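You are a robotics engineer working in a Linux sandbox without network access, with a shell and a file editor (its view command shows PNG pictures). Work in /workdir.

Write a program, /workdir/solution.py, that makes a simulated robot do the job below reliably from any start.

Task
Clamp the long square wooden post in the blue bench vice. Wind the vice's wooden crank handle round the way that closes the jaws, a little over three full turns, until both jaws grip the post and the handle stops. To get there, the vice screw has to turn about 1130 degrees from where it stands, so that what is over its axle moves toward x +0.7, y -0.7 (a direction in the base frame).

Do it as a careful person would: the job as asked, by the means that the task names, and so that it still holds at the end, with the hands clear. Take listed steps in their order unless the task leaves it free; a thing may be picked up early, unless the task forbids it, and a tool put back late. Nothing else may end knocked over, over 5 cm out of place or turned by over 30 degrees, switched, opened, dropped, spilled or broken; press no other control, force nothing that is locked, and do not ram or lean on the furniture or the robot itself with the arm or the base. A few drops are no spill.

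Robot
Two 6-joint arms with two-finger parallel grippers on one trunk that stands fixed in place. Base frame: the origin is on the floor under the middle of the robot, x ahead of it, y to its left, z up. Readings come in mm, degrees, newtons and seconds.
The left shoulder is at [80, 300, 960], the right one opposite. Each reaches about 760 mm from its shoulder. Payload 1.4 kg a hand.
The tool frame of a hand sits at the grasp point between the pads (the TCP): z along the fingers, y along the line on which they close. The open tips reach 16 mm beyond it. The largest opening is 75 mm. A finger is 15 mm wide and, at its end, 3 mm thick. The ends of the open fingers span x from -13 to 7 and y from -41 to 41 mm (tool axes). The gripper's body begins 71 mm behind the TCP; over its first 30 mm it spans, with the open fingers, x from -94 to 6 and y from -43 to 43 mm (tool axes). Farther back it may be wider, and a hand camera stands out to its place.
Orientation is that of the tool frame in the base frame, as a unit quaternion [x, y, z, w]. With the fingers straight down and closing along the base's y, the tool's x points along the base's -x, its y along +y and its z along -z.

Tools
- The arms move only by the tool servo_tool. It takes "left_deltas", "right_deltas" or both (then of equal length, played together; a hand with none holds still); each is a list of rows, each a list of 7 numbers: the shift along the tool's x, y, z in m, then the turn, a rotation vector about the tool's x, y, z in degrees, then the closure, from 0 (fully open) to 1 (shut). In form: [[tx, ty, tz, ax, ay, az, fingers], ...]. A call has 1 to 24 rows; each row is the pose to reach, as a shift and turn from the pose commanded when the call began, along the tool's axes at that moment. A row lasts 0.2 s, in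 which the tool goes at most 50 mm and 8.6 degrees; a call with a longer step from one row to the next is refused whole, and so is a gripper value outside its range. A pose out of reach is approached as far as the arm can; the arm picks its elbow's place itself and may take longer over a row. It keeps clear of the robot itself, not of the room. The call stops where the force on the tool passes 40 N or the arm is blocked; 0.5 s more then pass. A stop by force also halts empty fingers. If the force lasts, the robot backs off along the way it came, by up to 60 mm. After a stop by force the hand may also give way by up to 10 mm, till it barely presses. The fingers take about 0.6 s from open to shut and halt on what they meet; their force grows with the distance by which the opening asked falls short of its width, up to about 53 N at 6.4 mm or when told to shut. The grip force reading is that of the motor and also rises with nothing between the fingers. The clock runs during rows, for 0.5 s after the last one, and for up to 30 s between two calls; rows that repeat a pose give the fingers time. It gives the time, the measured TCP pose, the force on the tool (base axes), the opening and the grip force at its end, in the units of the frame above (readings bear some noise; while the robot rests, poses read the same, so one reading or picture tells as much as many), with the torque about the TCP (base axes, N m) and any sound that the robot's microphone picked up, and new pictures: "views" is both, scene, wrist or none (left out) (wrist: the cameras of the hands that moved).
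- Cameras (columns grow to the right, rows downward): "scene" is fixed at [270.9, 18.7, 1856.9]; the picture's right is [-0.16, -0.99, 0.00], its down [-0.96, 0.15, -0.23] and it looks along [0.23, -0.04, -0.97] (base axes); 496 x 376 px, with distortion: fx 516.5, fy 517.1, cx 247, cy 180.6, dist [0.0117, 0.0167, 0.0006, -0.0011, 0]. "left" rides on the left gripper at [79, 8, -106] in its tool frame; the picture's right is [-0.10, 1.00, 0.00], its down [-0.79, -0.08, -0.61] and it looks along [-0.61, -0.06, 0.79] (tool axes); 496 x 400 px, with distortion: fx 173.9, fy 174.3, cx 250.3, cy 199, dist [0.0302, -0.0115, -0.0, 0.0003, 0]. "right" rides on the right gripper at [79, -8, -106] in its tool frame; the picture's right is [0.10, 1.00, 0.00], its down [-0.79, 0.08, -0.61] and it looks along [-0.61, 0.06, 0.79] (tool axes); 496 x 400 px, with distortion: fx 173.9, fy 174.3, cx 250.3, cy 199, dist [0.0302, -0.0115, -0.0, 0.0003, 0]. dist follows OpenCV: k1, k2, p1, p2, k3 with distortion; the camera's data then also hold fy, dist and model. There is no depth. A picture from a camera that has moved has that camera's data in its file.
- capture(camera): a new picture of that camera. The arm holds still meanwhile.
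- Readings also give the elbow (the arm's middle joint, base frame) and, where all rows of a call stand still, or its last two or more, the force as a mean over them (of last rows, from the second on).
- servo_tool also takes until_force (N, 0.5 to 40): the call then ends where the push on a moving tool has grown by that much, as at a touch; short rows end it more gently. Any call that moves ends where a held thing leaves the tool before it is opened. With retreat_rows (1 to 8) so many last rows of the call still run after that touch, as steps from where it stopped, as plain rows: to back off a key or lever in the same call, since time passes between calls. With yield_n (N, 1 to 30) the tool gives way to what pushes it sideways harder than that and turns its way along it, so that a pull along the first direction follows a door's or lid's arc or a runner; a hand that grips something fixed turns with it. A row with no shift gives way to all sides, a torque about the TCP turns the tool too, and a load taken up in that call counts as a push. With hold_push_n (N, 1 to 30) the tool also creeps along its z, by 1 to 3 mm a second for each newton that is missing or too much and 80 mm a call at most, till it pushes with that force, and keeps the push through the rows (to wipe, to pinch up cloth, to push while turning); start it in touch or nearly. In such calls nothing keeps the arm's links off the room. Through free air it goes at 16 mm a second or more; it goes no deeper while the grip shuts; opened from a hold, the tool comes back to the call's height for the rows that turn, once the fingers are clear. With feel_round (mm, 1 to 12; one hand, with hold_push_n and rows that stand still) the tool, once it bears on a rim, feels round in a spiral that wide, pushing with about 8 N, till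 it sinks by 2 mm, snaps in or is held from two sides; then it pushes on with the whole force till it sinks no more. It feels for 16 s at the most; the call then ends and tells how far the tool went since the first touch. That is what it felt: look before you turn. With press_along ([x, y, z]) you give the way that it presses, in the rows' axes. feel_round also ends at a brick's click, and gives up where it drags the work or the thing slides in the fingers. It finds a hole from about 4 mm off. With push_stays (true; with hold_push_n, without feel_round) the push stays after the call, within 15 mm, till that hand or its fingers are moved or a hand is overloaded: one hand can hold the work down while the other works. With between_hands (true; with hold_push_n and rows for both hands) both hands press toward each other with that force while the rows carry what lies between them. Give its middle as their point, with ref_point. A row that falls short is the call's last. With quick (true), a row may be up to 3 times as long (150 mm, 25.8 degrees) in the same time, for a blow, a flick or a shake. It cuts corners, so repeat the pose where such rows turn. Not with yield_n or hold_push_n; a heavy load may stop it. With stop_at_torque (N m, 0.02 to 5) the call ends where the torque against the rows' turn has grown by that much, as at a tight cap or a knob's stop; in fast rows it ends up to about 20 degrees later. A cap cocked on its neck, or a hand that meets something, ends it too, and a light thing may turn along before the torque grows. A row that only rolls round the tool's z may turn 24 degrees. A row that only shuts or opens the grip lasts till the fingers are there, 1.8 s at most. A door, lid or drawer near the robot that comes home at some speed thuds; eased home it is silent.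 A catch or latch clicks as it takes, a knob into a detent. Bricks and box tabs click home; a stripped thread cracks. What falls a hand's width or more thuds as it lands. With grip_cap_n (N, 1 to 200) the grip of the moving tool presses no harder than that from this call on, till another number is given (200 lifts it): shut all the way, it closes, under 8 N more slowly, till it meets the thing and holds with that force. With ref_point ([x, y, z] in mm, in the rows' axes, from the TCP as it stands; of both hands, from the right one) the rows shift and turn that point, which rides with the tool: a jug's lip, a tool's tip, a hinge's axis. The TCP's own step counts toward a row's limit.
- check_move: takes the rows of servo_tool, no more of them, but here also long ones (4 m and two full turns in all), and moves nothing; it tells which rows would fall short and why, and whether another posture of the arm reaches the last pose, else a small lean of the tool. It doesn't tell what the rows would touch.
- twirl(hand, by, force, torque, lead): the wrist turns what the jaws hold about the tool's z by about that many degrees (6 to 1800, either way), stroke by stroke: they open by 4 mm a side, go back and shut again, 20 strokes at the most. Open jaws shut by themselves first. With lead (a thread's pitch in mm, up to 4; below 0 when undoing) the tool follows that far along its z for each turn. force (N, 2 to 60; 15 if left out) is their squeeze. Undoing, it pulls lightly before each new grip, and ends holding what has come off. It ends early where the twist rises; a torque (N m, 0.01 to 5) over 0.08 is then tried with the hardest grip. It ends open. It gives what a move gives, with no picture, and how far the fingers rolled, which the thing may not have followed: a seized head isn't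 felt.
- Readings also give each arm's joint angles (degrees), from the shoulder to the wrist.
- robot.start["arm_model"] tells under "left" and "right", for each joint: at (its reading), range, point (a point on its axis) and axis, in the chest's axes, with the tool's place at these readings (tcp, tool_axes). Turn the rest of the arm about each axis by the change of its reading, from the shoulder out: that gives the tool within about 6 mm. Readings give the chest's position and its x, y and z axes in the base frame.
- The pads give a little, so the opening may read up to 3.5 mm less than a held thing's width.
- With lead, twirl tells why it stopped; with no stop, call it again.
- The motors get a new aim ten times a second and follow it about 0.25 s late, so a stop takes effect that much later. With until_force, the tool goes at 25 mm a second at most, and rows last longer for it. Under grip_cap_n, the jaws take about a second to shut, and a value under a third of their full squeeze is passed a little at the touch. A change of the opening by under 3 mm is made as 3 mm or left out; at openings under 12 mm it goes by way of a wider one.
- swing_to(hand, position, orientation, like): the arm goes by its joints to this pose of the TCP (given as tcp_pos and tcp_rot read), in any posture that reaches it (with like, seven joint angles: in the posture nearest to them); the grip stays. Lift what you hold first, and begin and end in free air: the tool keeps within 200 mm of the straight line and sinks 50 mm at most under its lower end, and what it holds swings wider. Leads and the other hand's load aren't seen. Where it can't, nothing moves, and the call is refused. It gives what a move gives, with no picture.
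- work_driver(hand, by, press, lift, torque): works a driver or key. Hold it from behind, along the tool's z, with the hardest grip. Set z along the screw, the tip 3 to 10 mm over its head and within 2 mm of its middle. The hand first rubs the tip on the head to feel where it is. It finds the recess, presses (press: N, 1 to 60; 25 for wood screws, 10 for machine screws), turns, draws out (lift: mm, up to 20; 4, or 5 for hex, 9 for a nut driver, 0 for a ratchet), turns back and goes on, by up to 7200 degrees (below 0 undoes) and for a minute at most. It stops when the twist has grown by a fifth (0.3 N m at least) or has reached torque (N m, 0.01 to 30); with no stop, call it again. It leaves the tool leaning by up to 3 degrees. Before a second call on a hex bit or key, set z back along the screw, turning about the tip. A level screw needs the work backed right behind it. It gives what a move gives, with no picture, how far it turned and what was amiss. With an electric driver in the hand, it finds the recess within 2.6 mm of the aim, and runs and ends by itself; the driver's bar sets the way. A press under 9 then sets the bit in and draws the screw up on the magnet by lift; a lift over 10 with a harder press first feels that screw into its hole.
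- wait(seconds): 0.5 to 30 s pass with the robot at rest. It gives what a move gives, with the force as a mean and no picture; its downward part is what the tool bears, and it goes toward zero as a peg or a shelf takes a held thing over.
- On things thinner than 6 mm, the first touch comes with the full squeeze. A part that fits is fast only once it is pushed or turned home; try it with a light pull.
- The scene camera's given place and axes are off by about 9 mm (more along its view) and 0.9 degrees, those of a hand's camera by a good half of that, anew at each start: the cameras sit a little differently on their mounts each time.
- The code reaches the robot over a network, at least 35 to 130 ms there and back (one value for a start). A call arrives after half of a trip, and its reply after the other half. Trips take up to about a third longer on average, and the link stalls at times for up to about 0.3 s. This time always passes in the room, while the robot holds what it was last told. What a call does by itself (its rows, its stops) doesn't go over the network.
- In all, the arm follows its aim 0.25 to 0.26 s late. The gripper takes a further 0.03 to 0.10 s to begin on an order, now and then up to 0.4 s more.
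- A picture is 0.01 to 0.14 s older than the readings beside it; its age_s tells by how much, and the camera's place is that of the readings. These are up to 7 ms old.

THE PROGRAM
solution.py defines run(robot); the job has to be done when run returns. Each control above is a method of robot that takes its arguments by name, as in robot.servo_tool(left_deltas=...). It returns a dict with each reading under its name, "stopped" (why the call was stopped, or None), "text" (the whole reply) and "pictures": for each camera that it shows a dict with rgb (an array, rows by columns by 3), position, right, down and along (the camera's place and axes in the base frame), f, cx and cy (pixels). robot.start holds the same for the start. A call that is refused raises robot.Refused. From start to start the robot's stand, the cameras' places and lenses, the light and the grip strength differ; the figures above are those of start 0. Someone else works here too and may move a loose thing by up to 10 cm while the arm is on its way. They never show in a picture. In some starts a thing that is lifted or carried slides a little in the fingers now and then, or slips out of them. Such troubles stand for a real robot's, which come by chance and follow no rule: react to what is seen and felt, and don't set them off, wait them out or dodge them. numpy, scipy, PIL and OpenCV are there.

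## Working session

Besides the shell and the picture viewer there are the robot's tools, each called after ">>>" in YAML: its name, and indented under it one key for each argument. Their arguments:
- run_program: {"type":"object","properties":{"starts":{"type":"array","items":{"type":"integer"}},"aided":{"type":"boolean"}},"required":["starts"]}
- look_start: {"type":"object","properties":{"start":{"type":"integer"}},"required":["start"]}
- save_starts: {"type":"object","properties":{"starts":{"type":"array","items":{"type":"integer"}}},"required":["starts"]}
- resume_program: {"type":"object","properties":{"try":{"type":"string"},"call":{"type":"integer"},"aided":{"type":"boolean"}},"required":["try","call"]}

Start 0 reads:
time_s: 0.0
left_tcp_pos: [307.4, 300.5, 884.8]
left_tcp_rot: [0.0, 1.0, -0.004, 0.004]
left_ft_force: [0.5, 0.4, -0.1]
left_ft_torque: [0.02, -0.02, 0.01]
left_opening: 75.0
left_gripper_force: 0.1
left_joint angles: [-0.4, 7.9, 0.0, 118.3, 53.4, 89.5, -0.4]
left_elbow: [115.9, 300.1, 1222.0]
right_tcp_pos: [397.3, -301.4, 884.2]
right_tcp_rot: [0.0, 1.0, 0.002, 0.0]
right_ft_force: [-1.4, -0.8, 0.2]
right_ft_torque: [-0.01, 0.01, 0.02]
right_opening: 75.0
right_gripper_force: 0.0
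right_joint angles: [-0.3, 26.8, 0.0, 93.3, 59.9, 89.8, -0.3]
right_elbow: [199.0, -300.9, 1195.9]
chest position: [-0.2, -0.0, 959.9]
chest axes: [[1.0, 0.0, 0.0], [0.0, 1.0, 0.0], [0.0, 0.0, 1.0]]
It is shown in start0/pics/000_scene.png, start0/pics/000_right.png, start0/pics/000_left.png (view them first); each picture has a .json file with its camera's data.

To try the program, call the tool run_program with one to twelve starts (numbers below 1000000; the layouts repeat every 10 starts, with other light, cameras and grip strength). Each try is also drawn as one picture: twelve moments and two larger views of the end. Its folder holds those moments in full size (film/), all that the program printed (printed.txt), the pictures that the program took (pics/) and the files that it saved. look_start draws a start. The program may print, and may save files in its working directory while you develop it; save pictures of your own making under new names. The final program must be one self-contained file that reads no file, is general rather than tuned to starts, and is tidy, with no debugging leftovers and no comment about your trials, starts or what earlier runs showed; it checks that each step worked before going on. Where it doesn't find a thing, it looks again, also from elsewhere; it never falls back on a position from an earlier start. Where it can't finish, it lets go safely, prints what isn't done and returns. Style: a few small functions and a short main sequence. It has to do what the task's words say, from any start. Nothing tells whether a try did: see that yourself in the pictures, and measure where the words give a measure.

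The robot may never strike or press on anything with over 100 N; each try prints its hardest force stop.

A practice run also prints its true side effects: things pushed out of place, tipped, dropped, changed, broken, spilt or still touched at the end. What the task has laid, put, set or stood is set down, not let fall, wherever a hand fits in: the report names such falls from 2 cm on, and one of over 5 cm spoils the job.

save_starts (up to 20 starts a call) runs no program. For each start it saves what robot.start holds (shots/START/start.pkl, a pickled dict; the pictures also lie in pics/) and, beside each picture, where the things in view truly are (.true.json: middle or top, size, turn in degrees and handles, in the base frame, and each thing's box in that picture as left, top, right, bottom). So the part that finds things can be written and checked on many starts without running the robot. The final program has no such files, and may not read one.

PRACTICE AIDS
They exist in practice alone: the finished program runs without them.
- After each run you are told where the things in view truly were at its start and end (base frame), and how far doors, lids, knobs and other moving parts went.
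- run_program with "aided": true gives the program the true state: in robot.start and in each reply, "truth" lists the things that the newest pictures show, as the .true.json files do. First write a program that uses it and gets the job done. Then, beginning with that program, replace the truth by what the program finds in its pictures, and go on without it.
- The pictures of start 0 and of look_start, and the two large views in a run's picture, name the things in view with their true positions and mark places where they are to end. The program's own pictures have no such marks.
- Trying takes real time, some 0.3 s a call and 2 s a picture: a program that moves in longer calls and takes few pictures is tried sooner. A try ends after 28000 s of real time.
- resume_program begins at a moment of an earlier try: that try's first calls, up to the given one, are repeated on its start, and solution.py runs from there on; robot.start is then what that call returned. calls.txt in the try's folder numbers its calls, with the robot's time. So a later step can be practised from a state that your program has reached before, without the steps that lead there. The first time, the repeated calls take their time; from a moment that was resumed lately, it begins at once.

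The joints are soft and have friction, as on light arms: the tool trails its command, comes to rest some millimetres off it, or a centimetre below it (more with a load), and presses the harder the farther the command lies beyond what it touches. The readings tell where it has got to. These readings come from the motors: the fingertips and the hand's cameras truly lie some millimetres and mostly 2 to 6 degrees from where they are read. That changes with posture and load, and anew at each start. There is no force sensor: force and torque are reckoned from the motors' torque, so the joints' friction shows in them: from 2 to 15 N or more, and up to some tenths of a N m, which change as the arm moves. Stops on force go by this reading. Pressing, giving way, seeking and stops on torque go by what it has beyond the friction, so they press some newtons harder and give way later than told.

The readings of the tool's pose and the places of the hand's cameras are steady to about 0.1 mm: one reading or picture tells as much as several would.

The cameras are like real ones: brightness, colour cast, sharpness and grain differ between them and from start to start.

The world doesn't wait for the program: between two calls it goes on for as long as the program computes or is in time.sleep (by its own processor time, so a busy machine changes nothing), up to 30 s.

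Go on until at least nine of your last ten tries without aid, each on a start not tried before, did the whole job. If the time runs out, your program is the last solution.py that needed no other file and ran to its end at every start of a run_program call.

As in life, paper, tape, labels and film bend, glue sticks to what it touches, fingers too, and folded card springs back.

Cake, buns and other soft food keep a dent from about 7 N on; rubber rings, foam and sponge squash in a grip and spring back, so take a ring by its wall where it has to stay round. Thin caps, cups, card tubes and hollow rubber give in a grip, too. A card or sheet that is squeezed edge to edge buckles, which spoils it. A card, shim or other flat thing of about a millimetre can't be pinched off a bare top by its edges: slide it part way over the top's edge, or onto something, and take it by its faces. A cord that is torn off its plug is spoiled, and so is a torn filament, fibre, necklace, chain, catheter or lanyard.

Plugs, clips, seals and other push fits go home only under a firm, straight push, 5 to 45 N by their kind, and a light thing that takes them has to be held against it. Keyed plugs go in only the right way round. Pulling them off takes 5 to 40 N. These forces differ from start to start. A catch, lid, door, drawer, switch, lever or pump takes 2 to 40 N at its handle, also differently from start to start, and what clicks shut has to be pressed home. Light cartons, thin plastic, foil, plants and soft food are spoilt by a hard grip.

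```bash
cd /workdir; ls -laR . | head -50; cat start0/pics/*.json; nproc; python3 -c "import cv2,scipy,numpy;print(cv2.__version__,scipy.__version__,numpy.__version__)"
```

```text
.:
total 16
drwxr-xr-x  4 agent agent 4096 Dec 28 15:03 .
drwxr-xr-x 22 root  root  4096 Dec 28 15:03 ..
drwxr-xr-x  2 agent agent 4096 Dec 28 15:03 pics
drwxr-xr-x  3 agent agent 4096 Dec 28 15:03 start0

./pics:
total 8
drwxr-xr-x 2 agent agent 4096 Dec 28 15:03 .
drwxr-xr-x 4 agent agent 4096 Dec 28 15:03 ..

./start0:
total 12
drwxr-xr-x 3 agent agent 4096 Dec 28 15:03 .
drwxr-xr-x 4 agent agent 4096 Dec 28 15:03 ..
drwxr-xr-x 2 agent agent 4096 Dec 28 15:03 pics

./start0/pics:
total 840
drwxr-xr-x 2 agent agent   4096 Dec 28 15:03 .
drwxr-xr-x 3 agent agent   4096 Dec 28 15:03 ..
-rw-r--r-- 1 agent agent    273 Jan  1  1970 000_left.json
-rw-r--r-- 1 agent agent 295577 Jan  1  1970 000_left.png
-rw-r--r-- 1 agent agent    271 Jan  1  1970 000_right.json
-rw-r--r-- 1 agent agent 256042 Jan  1  1970 000_right.png
-rw-r--r-- 1 agent agent    273 Jan  1  1970 000_scene.json
-rw-r--r-- 1 agent agent 280371 Jan  1  1970 000_scene.png
{"position": [227.0, 309.5, 991.1], "right": [0.0968, 0.9953, -0.0098], "down": [0.7816, -0.0699, 0.6199], "along": [0.6162, -0.0677, -0.7847], "f": 173.9, "cx": 250.3, "cy": 199.0, "fy": 174.3, "dist": [0.0302, -0.0115, -0.0, 0.0003, 0], "model": "radial", "age_s": 0.025}{"position": [317.6, -309.8, 989.9], "right": [-0.0979, 0.9952, 0.0026], "down": [0.7871, 0.0758, 0.6122], "along": [0.6091, 0.062, -0.7907], "f": 173.9, "cx": 250.3, "cy": 199.0, "fy": 174.3, "dist": [0.0302, -0.0115, -0.0, 0.0003, 0], "model": "radial", "age_s": 0.045}{"position": [270.9, 18.7, 1856.9], "right": [-0.1564, -0.9877, 0.0], "down": [-0.9617, 0.1522, -0.2278], "along": [0.225, -0.0356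, -0.9737], "f": 516.5, "cx": 247.0, "cy": 180.6, "fy": 517.1, "dist": [0.0117, 0.0167, 0.0006, -0.0011, 0], "model": "radial", "age_s": 0.089}2
4.12.0 1.16.1 2.3.5
```

View /workdir/start0/pics/000_scene.png

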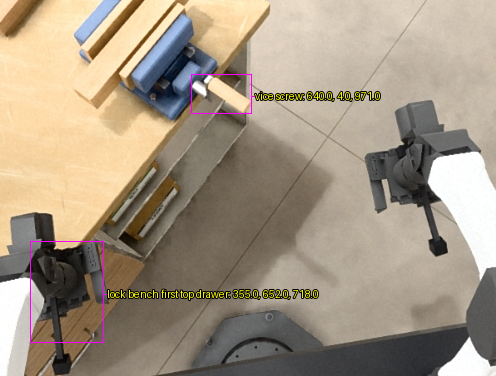

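View /workdir/start0/pics/000_right.png

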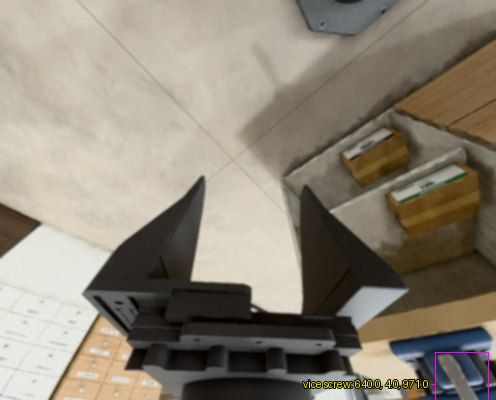

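View /workdir/start0/pics/000_left.png

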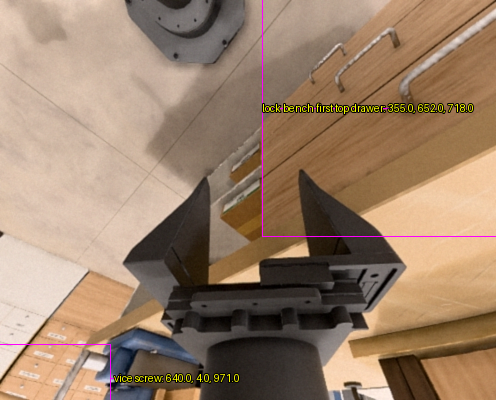

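>>> save_starts:
  starts: [0,1,2,3,4,5,6,7,8,9,10,11,12,13,14,15,16,17,18,19]

```text
shots/0: start.pkl, pics/000_scene.true.json, pics/000_right.true.json, pics/000_left.true.json
shots/1: start.pkl, pics/000_scene.true.json, pics/000_right.true.json, pics/000_left.true.json
shots/2: start.pkl, pics/000_scene.true.json, pics/000_right.true.json, pics/000_left.true.json
shots/3: start.pkl, pics/000_scene.true.json, pics/000_right.true.json, pics/000_left.true.json
shots/4: start.pkl, pics/000_scene.true.json, pics/000_right.true.json, pics/000_left.true.json
shots/5: start.pkl, pics/000_scene.true.json, pics/000_right.true.json, pics/000_left.true.json
shots/6: start.pkl, pics/000_scene.true.json, pics/000_right.true.json, pics/000_left.true.json
shots/7: start.pkl, pics/000_scene.true.json, pics/000_right.true.json, pics/000_left.true.json
shots/8: start.pkl, pics/000_scene.true.json, pics/000_right.true.json, pics/000_left.true.json
shots/9: start.pkl, pics/000_scene.true.json, pics/000_right.true.json, pics/000_left.true.json
shots/10: start.pkl, pics/000_scene.true.json, pics/000_right.true.json, pics/000_left.true.json
shots/11: start.pkl, pics/000_scene.true.json, pics/000_right.true.json, pics/000_left.true.json
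shots/12: start.pkl, pics/000_scene.true.json, pics/000_right.true.json, pics/000_left.true.json
shots/13: start.pkl, pics/000_scene.true.json, pics/000_right.true.json, pics/000_left.true.json
shots/14: start.pkl, pics/000_scene.true.json, pics/000_right.true.json, pics/000_left.true.json
shots/15: start.pkl, pics/000_scene.true.json, pics/000_right.true.json, pics/000_left.true.json
shots/16: start.pkl, pics/000_scene.true.json, pics/000_right.true.json, pics/000_left.true.json
shots/17: start.pkl, pics/000_scene.true.json, pics/000_right.true.json, pics/000_left.true.json
shots/18: start.pkl, pics/000_scene.true.json, pics/000_right.true.json, pics/000_left.true.json
shots/19: start.pkl, pics/000_scene.true.json, pics/000_right.true.json, pics/000_left.true.json
```

```bash
cd /workdir; ls -R shots | head -40; cat shots/0/pics/*.true.json
```

```text
shots:
0
1
10
11
12
13
14
15
16
17
18
19
2
3
4
5
6
7
8
9

shots/0:
pics
start.pkl

shots/0/pics:
000_left.json
000_left.png
000_left.true.json
000_right.json
000_right.png
000_right.true.json
000_scene.json
000_scene.png
000_scene.true.json

shots/1:
pics
start.pkl
{"time_s": 0.0, "things": [{"name": "vice screw", "centre": [640.0, 4.0, 971.0], "handles": [[619.0, -18.0, 995.0]], "moves": "turns", "axis": [0.71, 0.71, 0.0], "pivot": [672.0, 35.0, 925.0], "now": 0.0, "shut_open": [0.0, 3060.0], "box": [-14, 344, 110, 416]}, {"name": "lock bench first top drawer", "centre": [355.0, 652.0, 718.0], "handles": [[204.0, 501.0, 747.0]], "moves": "slides", "axis": [-0.71, -0.71, 0.0], "now": 0.0, "shut_open": [0.0, 368.0], "box": [262, -19, 521, 236]}]}{"time_s": 0.0, "things": [{"name": "vice screw", "centre": [640.0, 4.0, 971.0], "handles": [[619.0, -18.0, 995.0]], "moves": "turns", "axis": [0.71, 0.71, 0.0], "pivot": [672.0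, 35.0, 925.0], "now": 0.0, "shut_open": [0.0, 3060.0], "box": [435, 352, 488, 413]}, {"name": "lock bench first top drawer", "centre": [355.0, 652.0, 718.0], "handles": [[204.0, 501.0, 747.0]], "moves": "slides", "axis": [-0.71, -0.71, 0.0], "now": 0.0, "shut_open": [0.0, 368.0]}]}{"time_s": 0.0, "things": [{"name": "vice screw", "centre": [640.0, 4.0, 971.0], "handles": [[619.0, -18.0, 995.0]], "moves": "turns", "axis": [0.71, 0.71, 0.0], "pivot": [672.0, 35.0, 925.0], "now": 0.0, "shut_open": [0.0, 3060.0], "box": [191, 74, 251, 113]}, {"name": "lock bench first top drawer", "centre": [355.0, 652.0, 718.0], "handles": [[204.0, 501.0, 747.0]], "moves": "slides", "axis": [-0.71, -0.71, 0.0], "now": 0.0, "shut_open": [0.0, 368.0], "box": [30, 241, 103, 342]}]}
```

```bash
cd /workdir; cat > /tmp/a.py <<'E'
import pickle,json,numpy as np,cv2
ims=[]
for s in range(20):
    d=pickle.load(open(f'shots/{s}/start.pkl','rb'))
    t=json.load(open(f'shots/{s}/pics/000_scene.true.json'))
    print(s,[ (x['name'],x['centre'],x.get('handles'),x.get('axis'),x.get('pivot'),x.get('now'),x.get('shut_open')) if 'vice' in x['name'] else x['name'] for x in t['things']])
    p=d['pictures']['scene']
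    print('    ',p['position'],p['along'],p['f'],d['left_tcp_pos'],d['right_tcp_pos'],d['chest position'])
    ims.append(cv2.cvtColor(p['rgb'],cv2.COLOR_RGB2BGR))
for k in range(2):
    I=ims[k*10:k*10+10]+[ims[0]*0]*2
    cv2.imwrite(f'/tmp/m{k}.png',np.vstack([np.hstack(I[i*4:i*4+4]) for i in range(3)]))
d=pickle.load(open(f'shots/0/start.pkl','rb'))
for k,v in d.items():
    if k!='pictures': print(k,v)
print({k:v for k,v in d['pictures']['left'].items() if k!='rgb'})
E
python3 /tmp/a.py
```

```text
0 [('vice screw', [640.0, 4.0, 971.0], [[619.0, -18.0, 995.0]], [0.71, 0.71, 0.0], [672.0, 35.0, 925.0], 0.0, [0.0, 3060.0]), 'lock bench first top drawer']
     [ 270.9   18.7 1856.9] [ 0.225  -0.0356 -0.9737] 516.5 [307.4, 300.5, 884.8] [397.3, -301.4, 884.2] [-0.2, -0.0, 959.9]
1 [('vice screw', [569.0, 4.0, 971.0], [[548.0, -18.0, 995.0]], [0.71, 0.71, 0.0], [601.0, 35.0, 925.0], 0.0, [0.0, 3060.0]), ('vice jaw', [660.0, 95.0, 970.0], None, [0.71, 0.71, 0.0], None, 0.0, [0.0, 68.0]), 'offcut', 'lock bench first top drawer']
     [  91.5   97.1 1782.8] [ 0.3616 -0.1535 -0.9196] 516.5 [299.5, 245.5, 885.2] [397.8, -300.5, 884.5] [0.1, -0.0, 960.0]
2 [('vice screw', [605.0, -32.0, 971.0], [[583.0, -53.0, 995.0]], [0.71, 0.71, 0.0], [636.0, 0.0, 925.0], 0.0, [0.0, 3060.0]), 'lock bench first top drawer', ('vice jaw', [696.0, 59.0, 970.0], None, [0.71, 0.71, 0.0], None, 0.0, [0.0, 68.0])]
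     [ 265.    55.1 1829.7] [ 0.1681 -0.1293 -0.9773] 516.5 [296.1, 245.3, 891.9] [396.7, -302.5, 884.3] [-0.1, 0.2, 959.9]
3 [('vice screw', [640.0, 4.0, 971.0], [[619.0, -18.0, 995.0]], [0.71, 0.71, 0.0], [672.0, 35.0, 925.0], 0.0, [0.0, 3060.0]), 'lock bench first top drawer']
     [ 2.1500e+02 -7.0000e-01  1.8502e+03] [ 0.3197  0.0111 -0.9475] 516.5 [305.5, 302.6, 885.0] [399.5, -301.0, 884.7] [-0.0, -0.0, 960.1]
4 [('vice screw', [569.0, 4.0, 971.0], [[548.0, -18.0, 995.0]], [0.71, 0.71, 0.0], [601.0, 35.0, 925.0], 0.0, [0.0, 3060.0]), ('vice jaw', [660.0, 95.0, 970.0], None, [0.71, 0.71, 0.0], None, 0.0, [0.0, 68.0]), 'offcut', 'lock bench first top drawer']
     [ 188.7   23.4 1820.5] [ 0.2528 -0.0647 -0.9653] 516.5 [299.9, 246.4, 884.9] [394.5, -302.0, 884.6] [-0.2, -0.0, 960.0]
5 [('vice screw', [605.0, -32.0, 971.0], [[583.0, -53.0, 995.0]], [0.71, 0.71, 0.0], [636.0, 0.0, 925.0], 0.0, [0.0, 3060.0]), 'lock bench first top drawer', ('vice jaw', [696.0, 59.0, 970.0], None, [0.71, 0.71, 0.0], None, 0.0, [0.0, 68.0])]
     [  69.1  147.2 2138.3] [ 0.2664 -0.1542 -0.9514] 516.5 [299.9, 246.8, 885.3] [397.3, -299.4, 884.8] [-0.2, 0.2, 959.9]
6 [('vice screw', [640.0, 4.0, 971.0], [[619.0, -18.0, 995.0]], [0.71, 0.71, 0.0], [672.0, 35.0, 925.0], 0.0, [0.0, 3060.0]), 'lock bench first top drawer']
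     [ 291.9   64.7 1858.3] [ 0.1603 -0.1182 -0.98  ] 516.5 [302.3, 300.4, 888.9] [395.1, -300.3, 884.3] [-0.2, -0.1, 960.1]
7 [('vice screw', [569.0, 4.0, 971.0], [[548.0, -18.0, 995.0]], [0.71, 0.71, 0.0], [601.0, 35.0, 925.0], 0.0, [0.0, 3060.0]), ('vice jaw', [660.0, 95.0, 970.0], None, [0.71, 0.71, 0.0], None, 0.0, [0.0, 68.0]), 'offcut', 'lock bench first top drawer']
     [ 166.7  135.2 1797. ] [ 0.235  -0.1772 -0.9557] 516.5 [297.1, 245.1, 889.2] [397.4, -300.4, 882.1] [0.0, 0.1, 960.2]
8 [('vice screw', [605.0, -32.0, 971.0], [[583.0, -53.0, 995.0]], [0.71, 0.71, 0.0], [636.0, 0.0, 925.0], 0.0, [0.0, 3060.0]), 'lock bench first top drawer', ('vice jaw', [696.0, 59.0, 970.0], None, [0.71, 0.71, 0.0], None, 0.0, [0.0, 68.0])]
     [ 149.1  103.5 2161.7] [ 0.1925 -0.1183 -0.9741] 516.5 [298.9, 244.7, 884.5] [397.4, -300.1, 884.2] [0.0, 0.1, 959.9]
9 [('vice screw', [569.0, 4.0, 971.0], [[548.0, -18.0, 995.0]], [0.71, 0.71, 0.0], [601.0, 35.0, 925.0], 0.0, [0.0, 3060.0]), ('vice jaw', [660.0, 95.0, 970.0], None, [0.71, 0.71, 0.0], None, 0.0, [0.0, 68.0]), 'offcut', 'lock bench first top drawer']
     [  78.    57.  1783.1] [ 0.4018 -0.106  -0.9096] 516.5 [300.4, 246.0, 885.8] [398.7, -303.0, 884.6] [0.2, 0.1, 960.1]
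10 [('vice screw', [640.0, 4.0, 971.0], [[619.0, -18.0, 995.0]], [0.71, 0.71, 0.0], [672.0, 35.0, 925.0], 0.0, [0.0, 3060.0]), 'lock bench first top drawer']
     [ 201.6  165.6 1829.9] [ 0.2132 -0.1769 -0.9609] 486.2 [307.4, 300.5, 885.0] [397.1, -301.2, 884.3] [0.0, -0.0, 960.0]
11 [('vice screw', [569.0, 4.0, 971.0], [[548.0, -18.0, 995.0]], [0.71, 0.71, 0.0], [601.0, 35.0, 925.0], 0.0, [0.0, 3060.0]), ('vice jaw', [660.0, 95.0, 970.0], None, [0.71, 0.71, 0.0], None, 0.0, [0.0, 68.0]), 'offcut', 'lock bench first top drawer']
     [ 181.6  110.2 1807.3] [ 0.2155 -0.1524 -0.9645] 516.5 [299.2, 244.5, 886.0] [398.0, -300.3, 885.0] [-0.1, 0.1, 960.1]
12 [('vice screw', [605.0, -32.0, 971.0], [[583.0, -53.0, 995.0]], [0.71, 0.71, 0.0], [636.0, 0.0, 925.0], 0.0, [0.0, 3060.0]), 'lock bench first top drawer', ('vice jaw', [696.0, 59.0, 970.0], None, [0.71, 0.71, 0.0], None, 0.0, [0.0, 68.0])]
     [ 203.9   90.1 1814.8] [ 0.2586 -0.1881 -0.9475] 516.5 [296.4, 247.4, 886.0] [397.1, -299.6, 884.3] [-0.1, -0.0, 960.0]
13 [('vice screw', [640.0, 4.0, 971.0], [[619.0, -18.0, 995.0]], [0.71, 0.71, 0.0], [672.0, 35.0, 925.0], 0.0, [0.0, 3060.0]), 'lock bench first top drawer']
     [ 158.3  123.7 1829.1] [ 0.2886 -0.1591 -0.9441] 510.6 [306.1, 302.2, 885.4] [398.4, -302.0, 884.8] [0.2, -0.0, 960.2]
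14 [('vice screw', [569.0, 4.0, 971.0], [[548.0, -18.0, 995.0]], [0.71, 0.71, 0.0], [601.0, 35.0, 925.0], 0.0, [0.0, 3060.0]), ('vice jaw', [660.0, 95.0, 970.0], None, [0.71, 0.71, 0.0], None, 0.0, [0.0, 68.0]), 'offcut', 'lock bench first top drawer']
     [ 150.7   91.4 1801.6] [ 0.2763 -0.1425 -0.9504] 516.5 [298.5, 244.7, 883.3] [394.1, -296.8, 883.9] [-0.1, 0.1, 960.1]
15 [('vice screw', [605.0, -32.0, 971.0], [[583.0, -53.0, 995.0]], [0.71, 0.71, 0.0], [636.0, 0.0, 925.0], 0.0, [0.0, 3060.0]), 'lock bench first top drawer', ('vice jaw', [696.0, 59.0, 970.0], None, [0.71, 0.71, 0.0], None, 0.0, [0.0, 68.0])]
     [ 128.  166. 1779.] [ 0.3024 -0.2368 -0.9233] 496.6 [299.6, 243.6, 884.9] [397.4, -299.5, 884.4] [0.1, 0.0, 960.0]
16 [('vice screw', [640.0, 4.0, 971.0], [[619.0, -18.0, 995.0]], [0.71, 0.71, 0.0], [672.0, 35.0, 925.0], 0.0, [0.0, 3060.0]), 'lock bench first top drawer']
     [ 123.   135.6 1814.5] [ 0.3356 -0.1727 -0.926 ] 502.3 [302.5, 297.9, 889.0] [395.4, -297.6, 884.1] [-0.1, 0.2, 960.0]
17 [('vice screw', [569.0, 4.0, 971.0], [[548.0, -18.0, 995.0]], [0.71, 0.71, 0.0], [601.0, 35.0, 925.0], 0.0, [0.0, 3060.0]), ('vice jaw', [660.0, 95.0, 970.0], None, [0.71, 0.71, 0.0], None, 0.0, [0.0, 68.0]), 'offcut', 'lock bench first top drawer']
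     [ 313.5   56.8 1833.2] [ 0.1193 -0.0856 -0.9892] 516.5 [296.2, 245.9, 888.9] [397.3, -302.8, 882.9] [-0.1, -0.1, 959.8]
18 [('vice screw', [605.0, -32.0, 971.0], [[583.0, -53.0, 995.0]], [0.71, 0.71, 0.0], [636.0, 0.0, 925.0], 0.0, [0.0, 3060.0]), 'lock bench first top drawer', ('vice jaw', [696.0, 59.0, 970.0], None, [0.71, 0.71, 0.0], None, 0.0, [0.0, 68.0])]
     [ 179.    69.2 1812.6] [ 0.2694 -0.1315 -0.954 ] 516.5 [299.6, 245.9, 885.2] [397.2, -300.5, 884.7] [0.0, -0.4, 959.9]
19 [('vice screw', [569.0, 4.0, 971.0], [[548.0, -18.0, 995.0]], [0.71, 0.71, 0.0], [601.0, 35.0, 925.0], 0.0, [0.0, 3060.0]), ('vice jaw', [660.0, 95.0, 970.0], None, [0.71, 0.71, 0.0], None, 0.0, [0.0, 68.0]), 'offcut', 'lock bench first top drawer']
     [ 389.3  154.2 1817.7] [-0.0438 -0.2625 -0.9639] 516.5 [299.9, 246.1, 885.6] [399.1, -301.4, 884.8] [-0.0, 0.1, 960.0]
stopped None
text time_s: 0.0
left_tcp_pos: [307.4, 300.5, 884.8]
left_tcp_rot: [0.0, 1.0, -0.004, 0.004]
left_ft_force: [0.5, 0.4, -0.1]
left_ft_torque: [0.02, -0.02, 0.01]
left_opening: 75.0
left_gripper_force: 0.1
left_joint angles: [-0.4, 7.9, 0.0, 118.3, 53.4, 89.5, -0.4]
left_elbow: [115.9, 300.1, 1222.0]
right_tcp_pos: [397.3, -301.4, 884.2]
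right_tcp_rot: [0.0, 1.0, 0.002, 0.0]
right_ft_force: [-1.4, -0.8, 0.2]
right_ft_torque: [-0.01, 0.01, 0.02]
right_opening: 75.0
right_gripper_force: 0.0
right_joint angles: [-0.3, 26.8, 0.0, 93.3, 59.9, 89.8, -0.3]
right_elbow: [199.0, -300.9, 1195.9]
chest position: [-0.2, -0.0, 959.9]
chest axes: [[1.0, 0.0, 0.0], [0.0, 1.0, 0.0], [0.0, 0.0, 1.0]]
time_s 0.0
left_tcp_pos [307.4, 300.5, 884.8]
left_tcp_rot [0.0, 1.0, -0.004, 0.004]
left_ft_force [0.5, 0.4, -0.1]
left_ft_torque [0.02, -0.02, 0.01]
left_opening 75.0
left_gripper_force 0.1
left_joint angles [-0.4, 7.9, 0.0, 118.3, 53.4, 89.5, -0.4]
left_elbow [115.9, 300.1, 1222.0]
right_tcp_pos [397.3, -301.4, 884.2]
right_tcp_rot [0.0, 1.0, 0.002, 0.0]
right_ft_force [-1.4, -0.8, 0.2]
right_ft_torque [-0.01, 0.01, 0.02]
right_opening 75.0
right_gripper_force 0.0
right_joint angles [-0.3, 26.8, 0.0, 93.3, 59.9, 89.8, -0.3]
right_elbow [199.0, -300.9, 1195.9]
chest position [-0.2, -0.0, 959.9]
chest axes [[1.0, 0.0, 0.0], [0.0, 1.0, 0.0], [0.0, 0.0, 1.0]]
arm_model {'left': {'at': [-0.41, 7.87, 0.0, 118.29, 53.36, 89.46, -0.37], 'range': [[-148.0, 173.0], [-88.0, 118.0], [0.0, 0.0], [2.0, 175.0], [-88.0, 88.0], [2.0, 178.0], [-118.0, 118.0]], 'point': [[60.0, 300.0, -40.9], [80.0, 300.1, 0.0], [80.0, 300.1, 0.0], [116.1, 300.4, 261.5], [349.3, 302.0, 165.4], [389.5, 302.3, 91.8], [350.3, 301.7, 56.1]], 'axis': [[0.0, 0.0, -1.0], [-0.0071, 1.0, 0.0], [0.0, 0.0, 0.0], [-0.0071, 1.0, 0.0], [-0.0071, 1.0, 0.0], [0.9999, 0.0071, 0.0084], [-0.0085, 0.0093, 0.9999]], 'slides': [False, False, False, False, False, False, False], 'tcp': [307.4, 300.5, -75.2], 'tool_axes': [[-1.0, -0.0006, -0.0085], [-0.0005, 1.0, -0.0093], [0.0085, -0.0093, -0.9999]]}, 'right': {'at': [-0.28, 26.84, 0.0, 93.29, 59.89, 89.77, -0.29], 'range': [[-148.0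, 173.0], [-88.0, 118.0], [0.0, 0.0], [2.0, 175.0], [-88.0, 88.0], [2.0, 178.0], [-118.0, 118.0]], 'point': [[60.0, -300.0, -40.9], [80.0, -300.1, 0.0], [80.0, -300.1, 0.0], [199.2, -300.7, 235.6], [441.2, -301.9, 164.4], [480.7, -302.1, 90.4], [441.2, -301.8, 55.1]], 'axis': [[0.0, 0.0, 1.0], [0.005, 1.0, 0.0], [0.0, 0.0, 0.0], [0.005, 1.0, 0.0], [0.005, 1.0, 0.0], [-1.0, 0.005, 0.0004], [-0.0004, 0.004, -1.0]], 'slides': [False, False, False, False, False, False, False], 'tcp': [397.1, -301.2, -75.8], 'tool_axes': [[-1.0, 0.0, 0.0004], [0.0, 1.0, 0.004], [-0.0004, 0.004, -1.0]]}}
{'position': array([227. , 309.5, 991.1]), 'right': array([ 0.0968,  0.9953, -0.0098]), 'down': array([ 0.7816, -0.0699,  0.6199]), 'along': array([ 0.6162, -0.0677, -0.7847]), 'f': 173.9, 'cx': 250.3, 'cy': 199.0, 'fy': 174.3, 'dist': array([ 0.0302, -0.0115, -0.    ,  0.0003,  0.    ]), 'model': 'radial', 'age_s': 0.025}
```

View /tmp/m0.png

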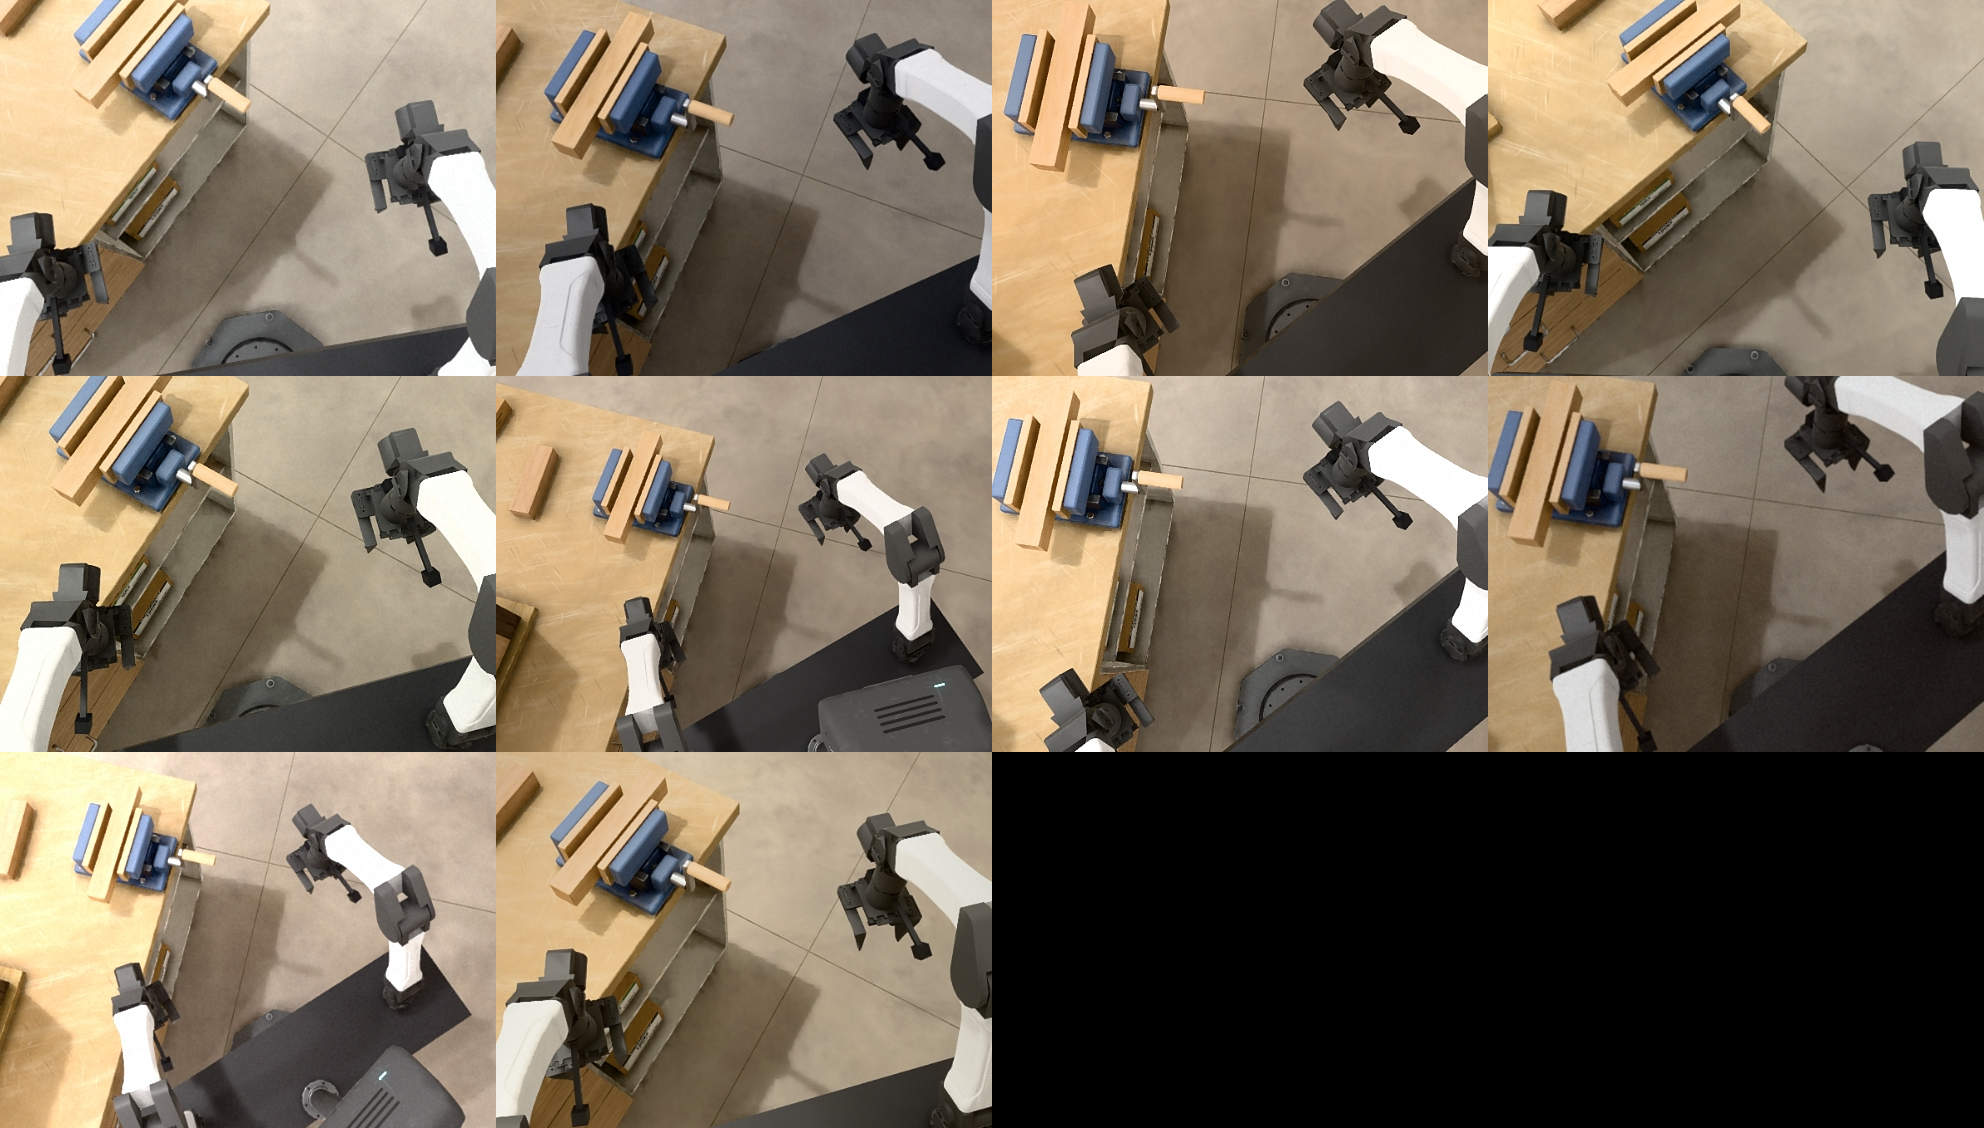

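View /tmp/m1.png

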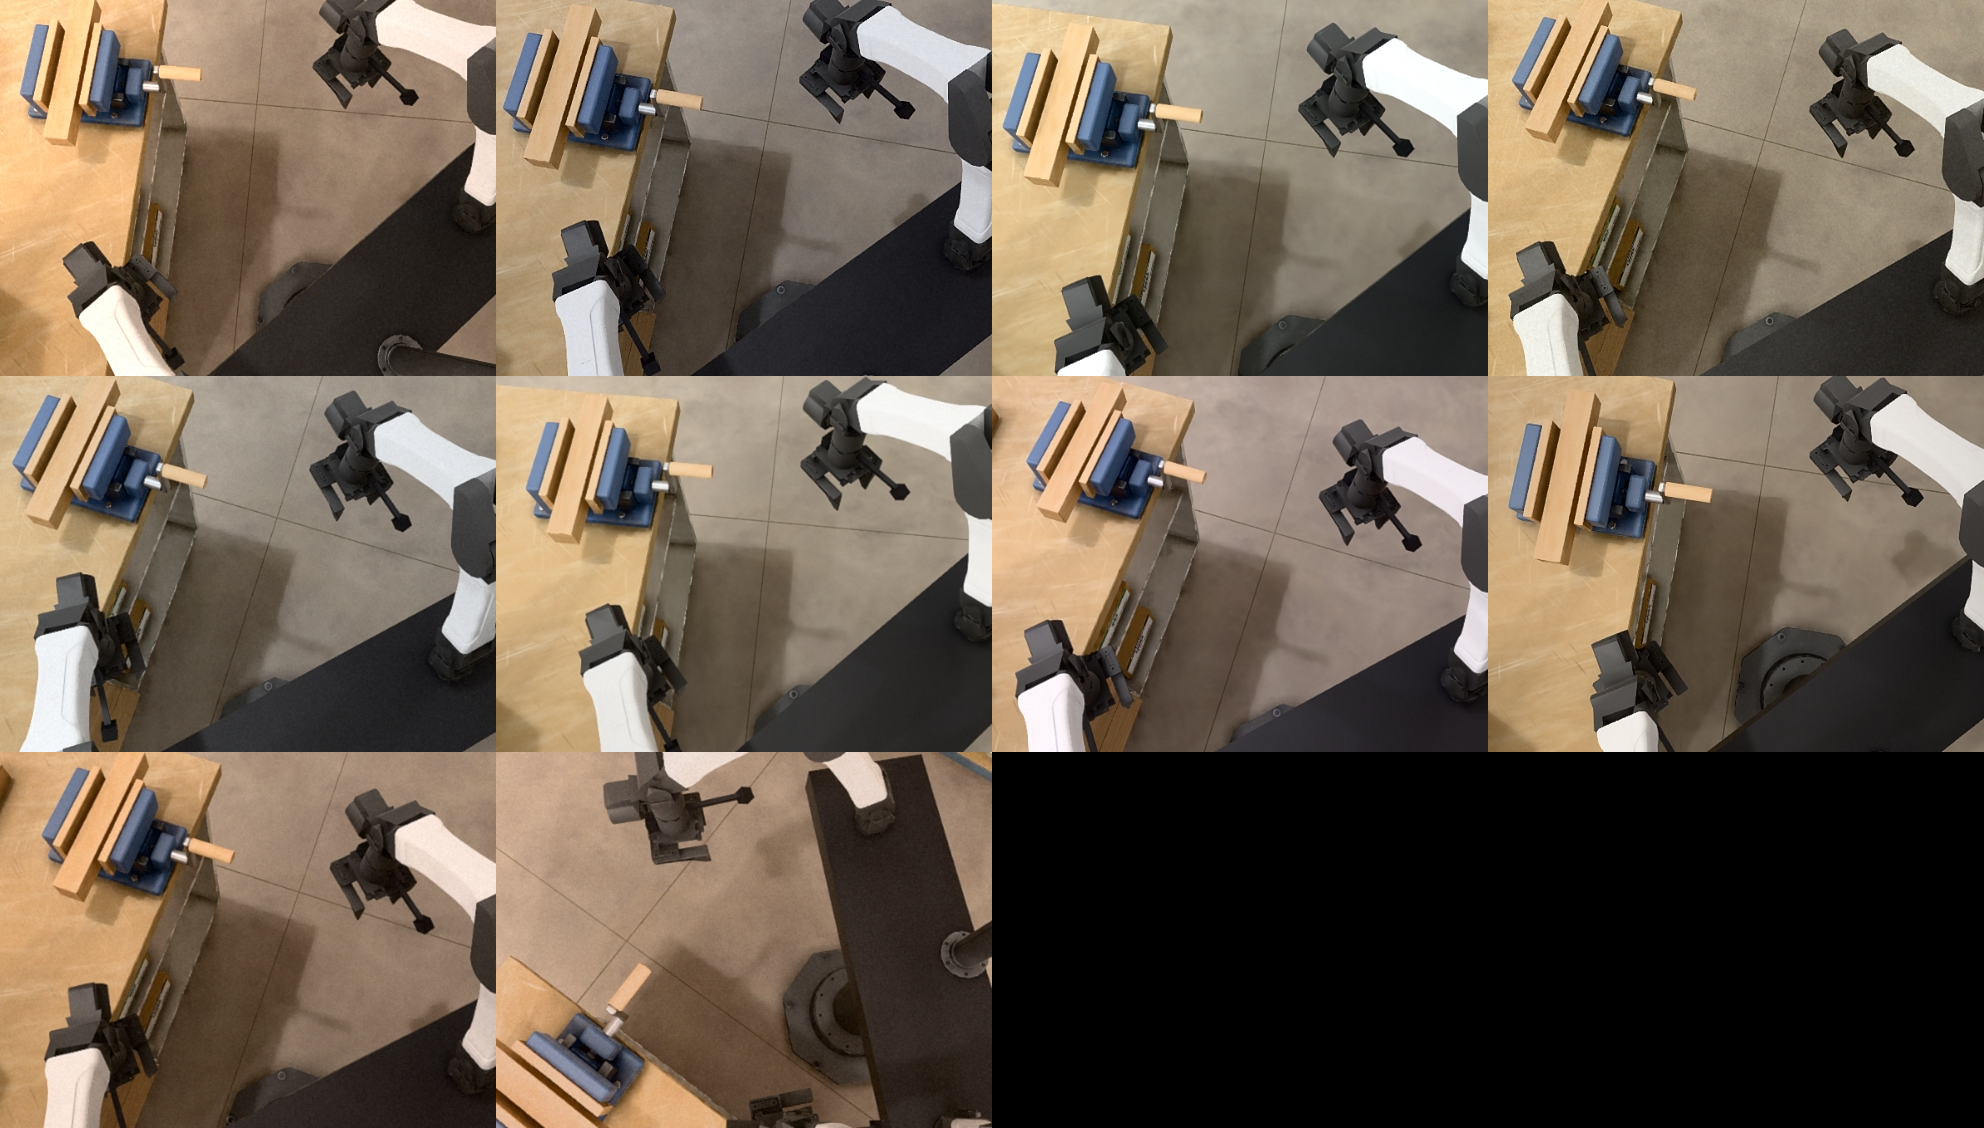

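```bash
cd /workdir; mkdir -p dev; cat > dev/common.py <<'E'
import pickle,json,numpy as np,cv2
def proj(p,X):
    X=np.atleast_2d(np.asarray(X,float))-p['position']
    z=X@np.asarray(p['along']); x=X@np.asarray(p['right'])/z; y=X@np.asarray(p['down'])/z
    k1,k2,p1,p2,k3=p['dist']; r=x*x+y*y; g=1+k1*r+k2*r*r+k3*r**3
    return np.c_[p['cx']+p['f']*(x*g+2*p1*x*y+p2*(r+2*x*x)),p['cy']+p['fy']*(y*g+p1*(r+2*y*y)+2*p2*x*y)]
def load(s):
    d=pickle.load(open(f'/workdir/shots/{s}/start.pkl','rb'))
    t=json.load(open(f'/workdir/shots/{s}/pics/000_scene.true.json'))
    return d,([x for x in t['things'] if x['name']=='vice screw'] or [None])[0]
E
cat > /tmp/a.py <<'E'
import sys; sys.path.insert(0,'dev')
from common import *
ims=[]
for s in [0,1,2,9,12,19]:
    d,t=load(s); p=d['pictures']['scene']
    c=proj(p,t['pivot'])[0]
    K=5
    M=np.array([[K,0,330-K*c[0]],[0,K,300-K*c[1]]])
    im=cv2.warpAffine(cv2.cvtColor(p['rgb'],cv2.COLOR_RGB2BGR),M,(660,600),flags=cv2.INTER_CUBIC)
    for q in proj(p,[t['pivot'],t['handles'][0]]):
        u=M@[*q,1]; cv2.circle(im,(int(u[0]),int(u[1])),3,(0,0,255),-1)
    ims.append(im)
cv2.imwrite('/tmp/m0.png',np.vstack([np.hstack(ims[:3]),np.hstack(ims[3:])]))
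E
python3 /tmp/a.py
```

```text
(no output)
```

View /tmp/m0.png

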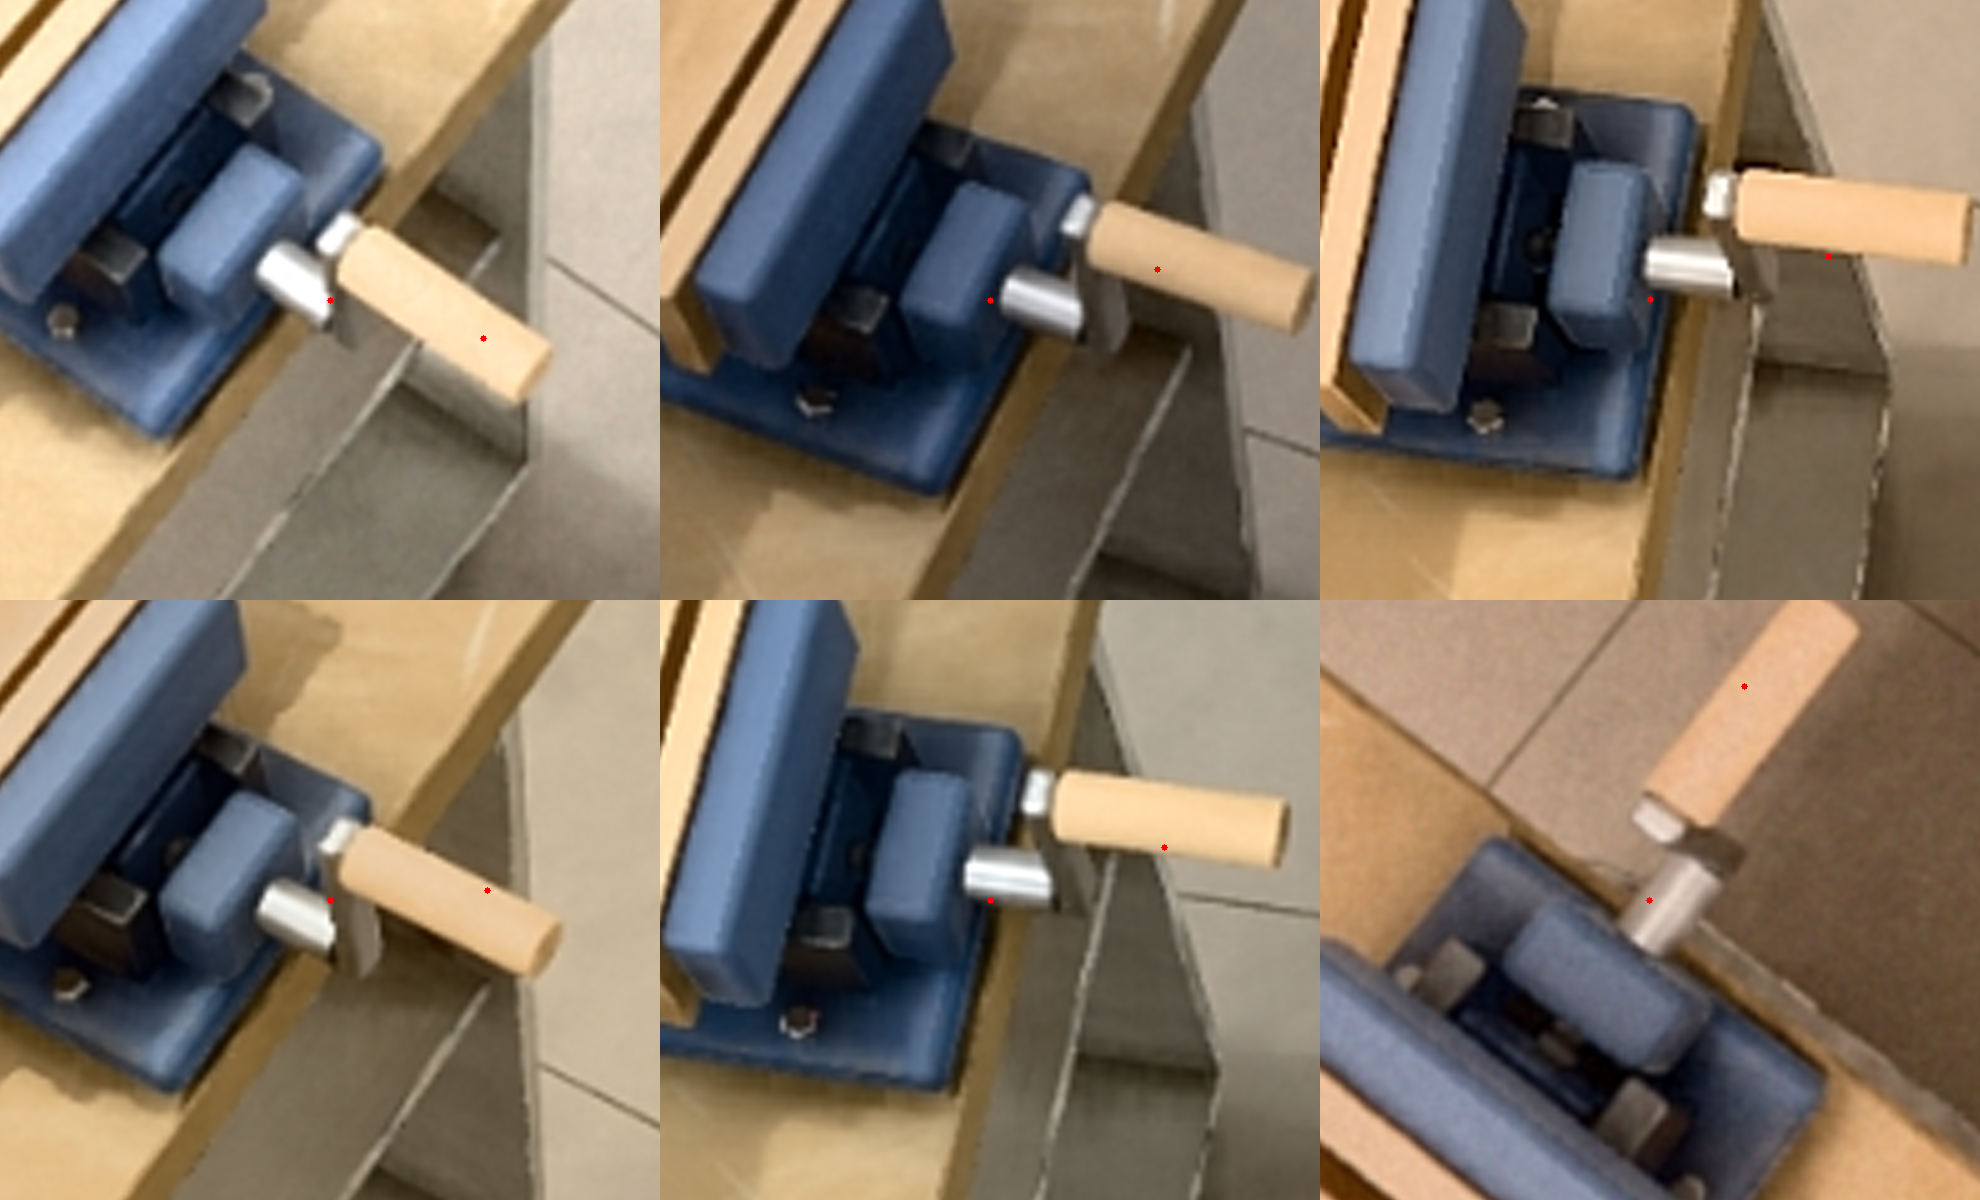

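```bash
cd /workdir; cat > solution.py <<'E'
import numpy as np, pickle
from scipy.spatial.transform import Rotation as Rot
UP=np.array([0,0,1.])
def frame(a,roll):
    x=-UP; y=np.cross(a,x)
    return np.c_[x,y,a]@Rot.from_euler('z',roll,degrees=True).as_matrix()
class Arm:
    def __init__(s,robot):
        s.robot=robot; s.r=robot.start; s.g=0
        s.p=np.array(s.r['right_tcp_pos']); s.R=Rot.from_quat(s.r['right_tcp_rot']).as_matrix()
    def log(s,tag):
        r=s.r
        e=Rot.from_matrix(s.R.T@Rot.from_quat(r['right_tcp_rot']).as_matrix()).as_rotvec(degrees=True)
        print(tag,r['time_s'],'cmd',s.p.round(1),'err',(r['right_tcp_pos']-s.p).round(1),e.round(1),'F',r['right_ft_force'],r['right_ft_torque'],'op',r['right_opening'],r['right_gripper_force'],r['right_joint angles'],r['stopped'],[t['now'] for t in r.get('truth',[]) if 'vice' in t['name']])
    def swing(s,p,R):
        s.r=s.robot.swing_to(hand='right',position=list(p),orientation=list(Rot.from_matrix(R).as_quat())); s.p=p;s.R=R; s.log('swing')
    def go(s,poses,g=None,**k):
        if g is not None: s.g=g
        rows=[[*(s.R.T@(p-s.p)/1000),*Rot.from_matrix(s.R.T@R).as_rotvec(degrees=True),s.g] for p,R in poses]
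        s.r=s.robot.servo_tool(right_deltas=[[float(v) for v in r] for r in rows],**k); s.p,s.R=poses[-1]; s.log('go')
    def line(s,p,R,g=None,step=20,**k):
        w=Rot.from_matrix(s.R.T@R).as_rotvec()
        n=int(max(np.linalg.norm(p-s.p)/step,np.degrees(np.linalg.norm(w))/8))+1
        s.go([(s.p+(p-s.p)*i/n,s.R@Rot.from_rotvec(w*i/n).as_matrix()) for i in range(1,n+1)],g,**k)
def run(robot):
    t=[x for x in robot.start['truth'] if x['name']=='vice screw'][0]
    a=np.array([1,1,0])/2**.5; h=np.array(t['handles'][0]); side=np.cross(a,UP)
    c=h-70*UP
    arm=Arm(robot)
    arm.swing(h-170*a,frame(a,0)); print(arm.r['text'])
    arm.line(h-170*a,frame(a,0),views='both'); print(arm.r['text']); print(arm.r.keys())
    arm.line(h-100*a,frame(a,0),views='wrist')
    arm.line(h-100*a,frame(a,90),views='wrist')
    arm.line(h-100*a,frame(a,-90),views='both')
    arm.line(h-100*a,frame(a,0))
    arm.line(h,frame(a,0),views='both')
    arm.line(h,frame(a,0),1,views='both')
    def P(th,roll): return c+70*(UP*np.cos(np.radians(th))+side*np.sin(np.radians(th))),frame(a,roll)
    for k in range(3):
        arm.go([P(th,th) for th in np.arange(1,7)*5+30*k],views='both')
        if arm.r['stopped']: print(arm.r['text']); return
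    arm.line(arm.p,arm.R,0,views='both')
    arm.line(arm.p,frame(a,0),0)
    arm.line(arm.p,frame(a,-90),0,views='both')
    arm.line(arm.p,arm.R,1,views='both')
    for k in range(6):
        arm.go([P(th,th-180) for th in np.arange(1,7)*5+30*k+90],views='both')
        if arm.r['stopped']: print(arm.r['text']); return
    arm.line(arm.p,arm.R,0,views='both')
    arm.line(arm.p-100*a,arm.R,0,views='both')
E
```

```text
(no output)
```

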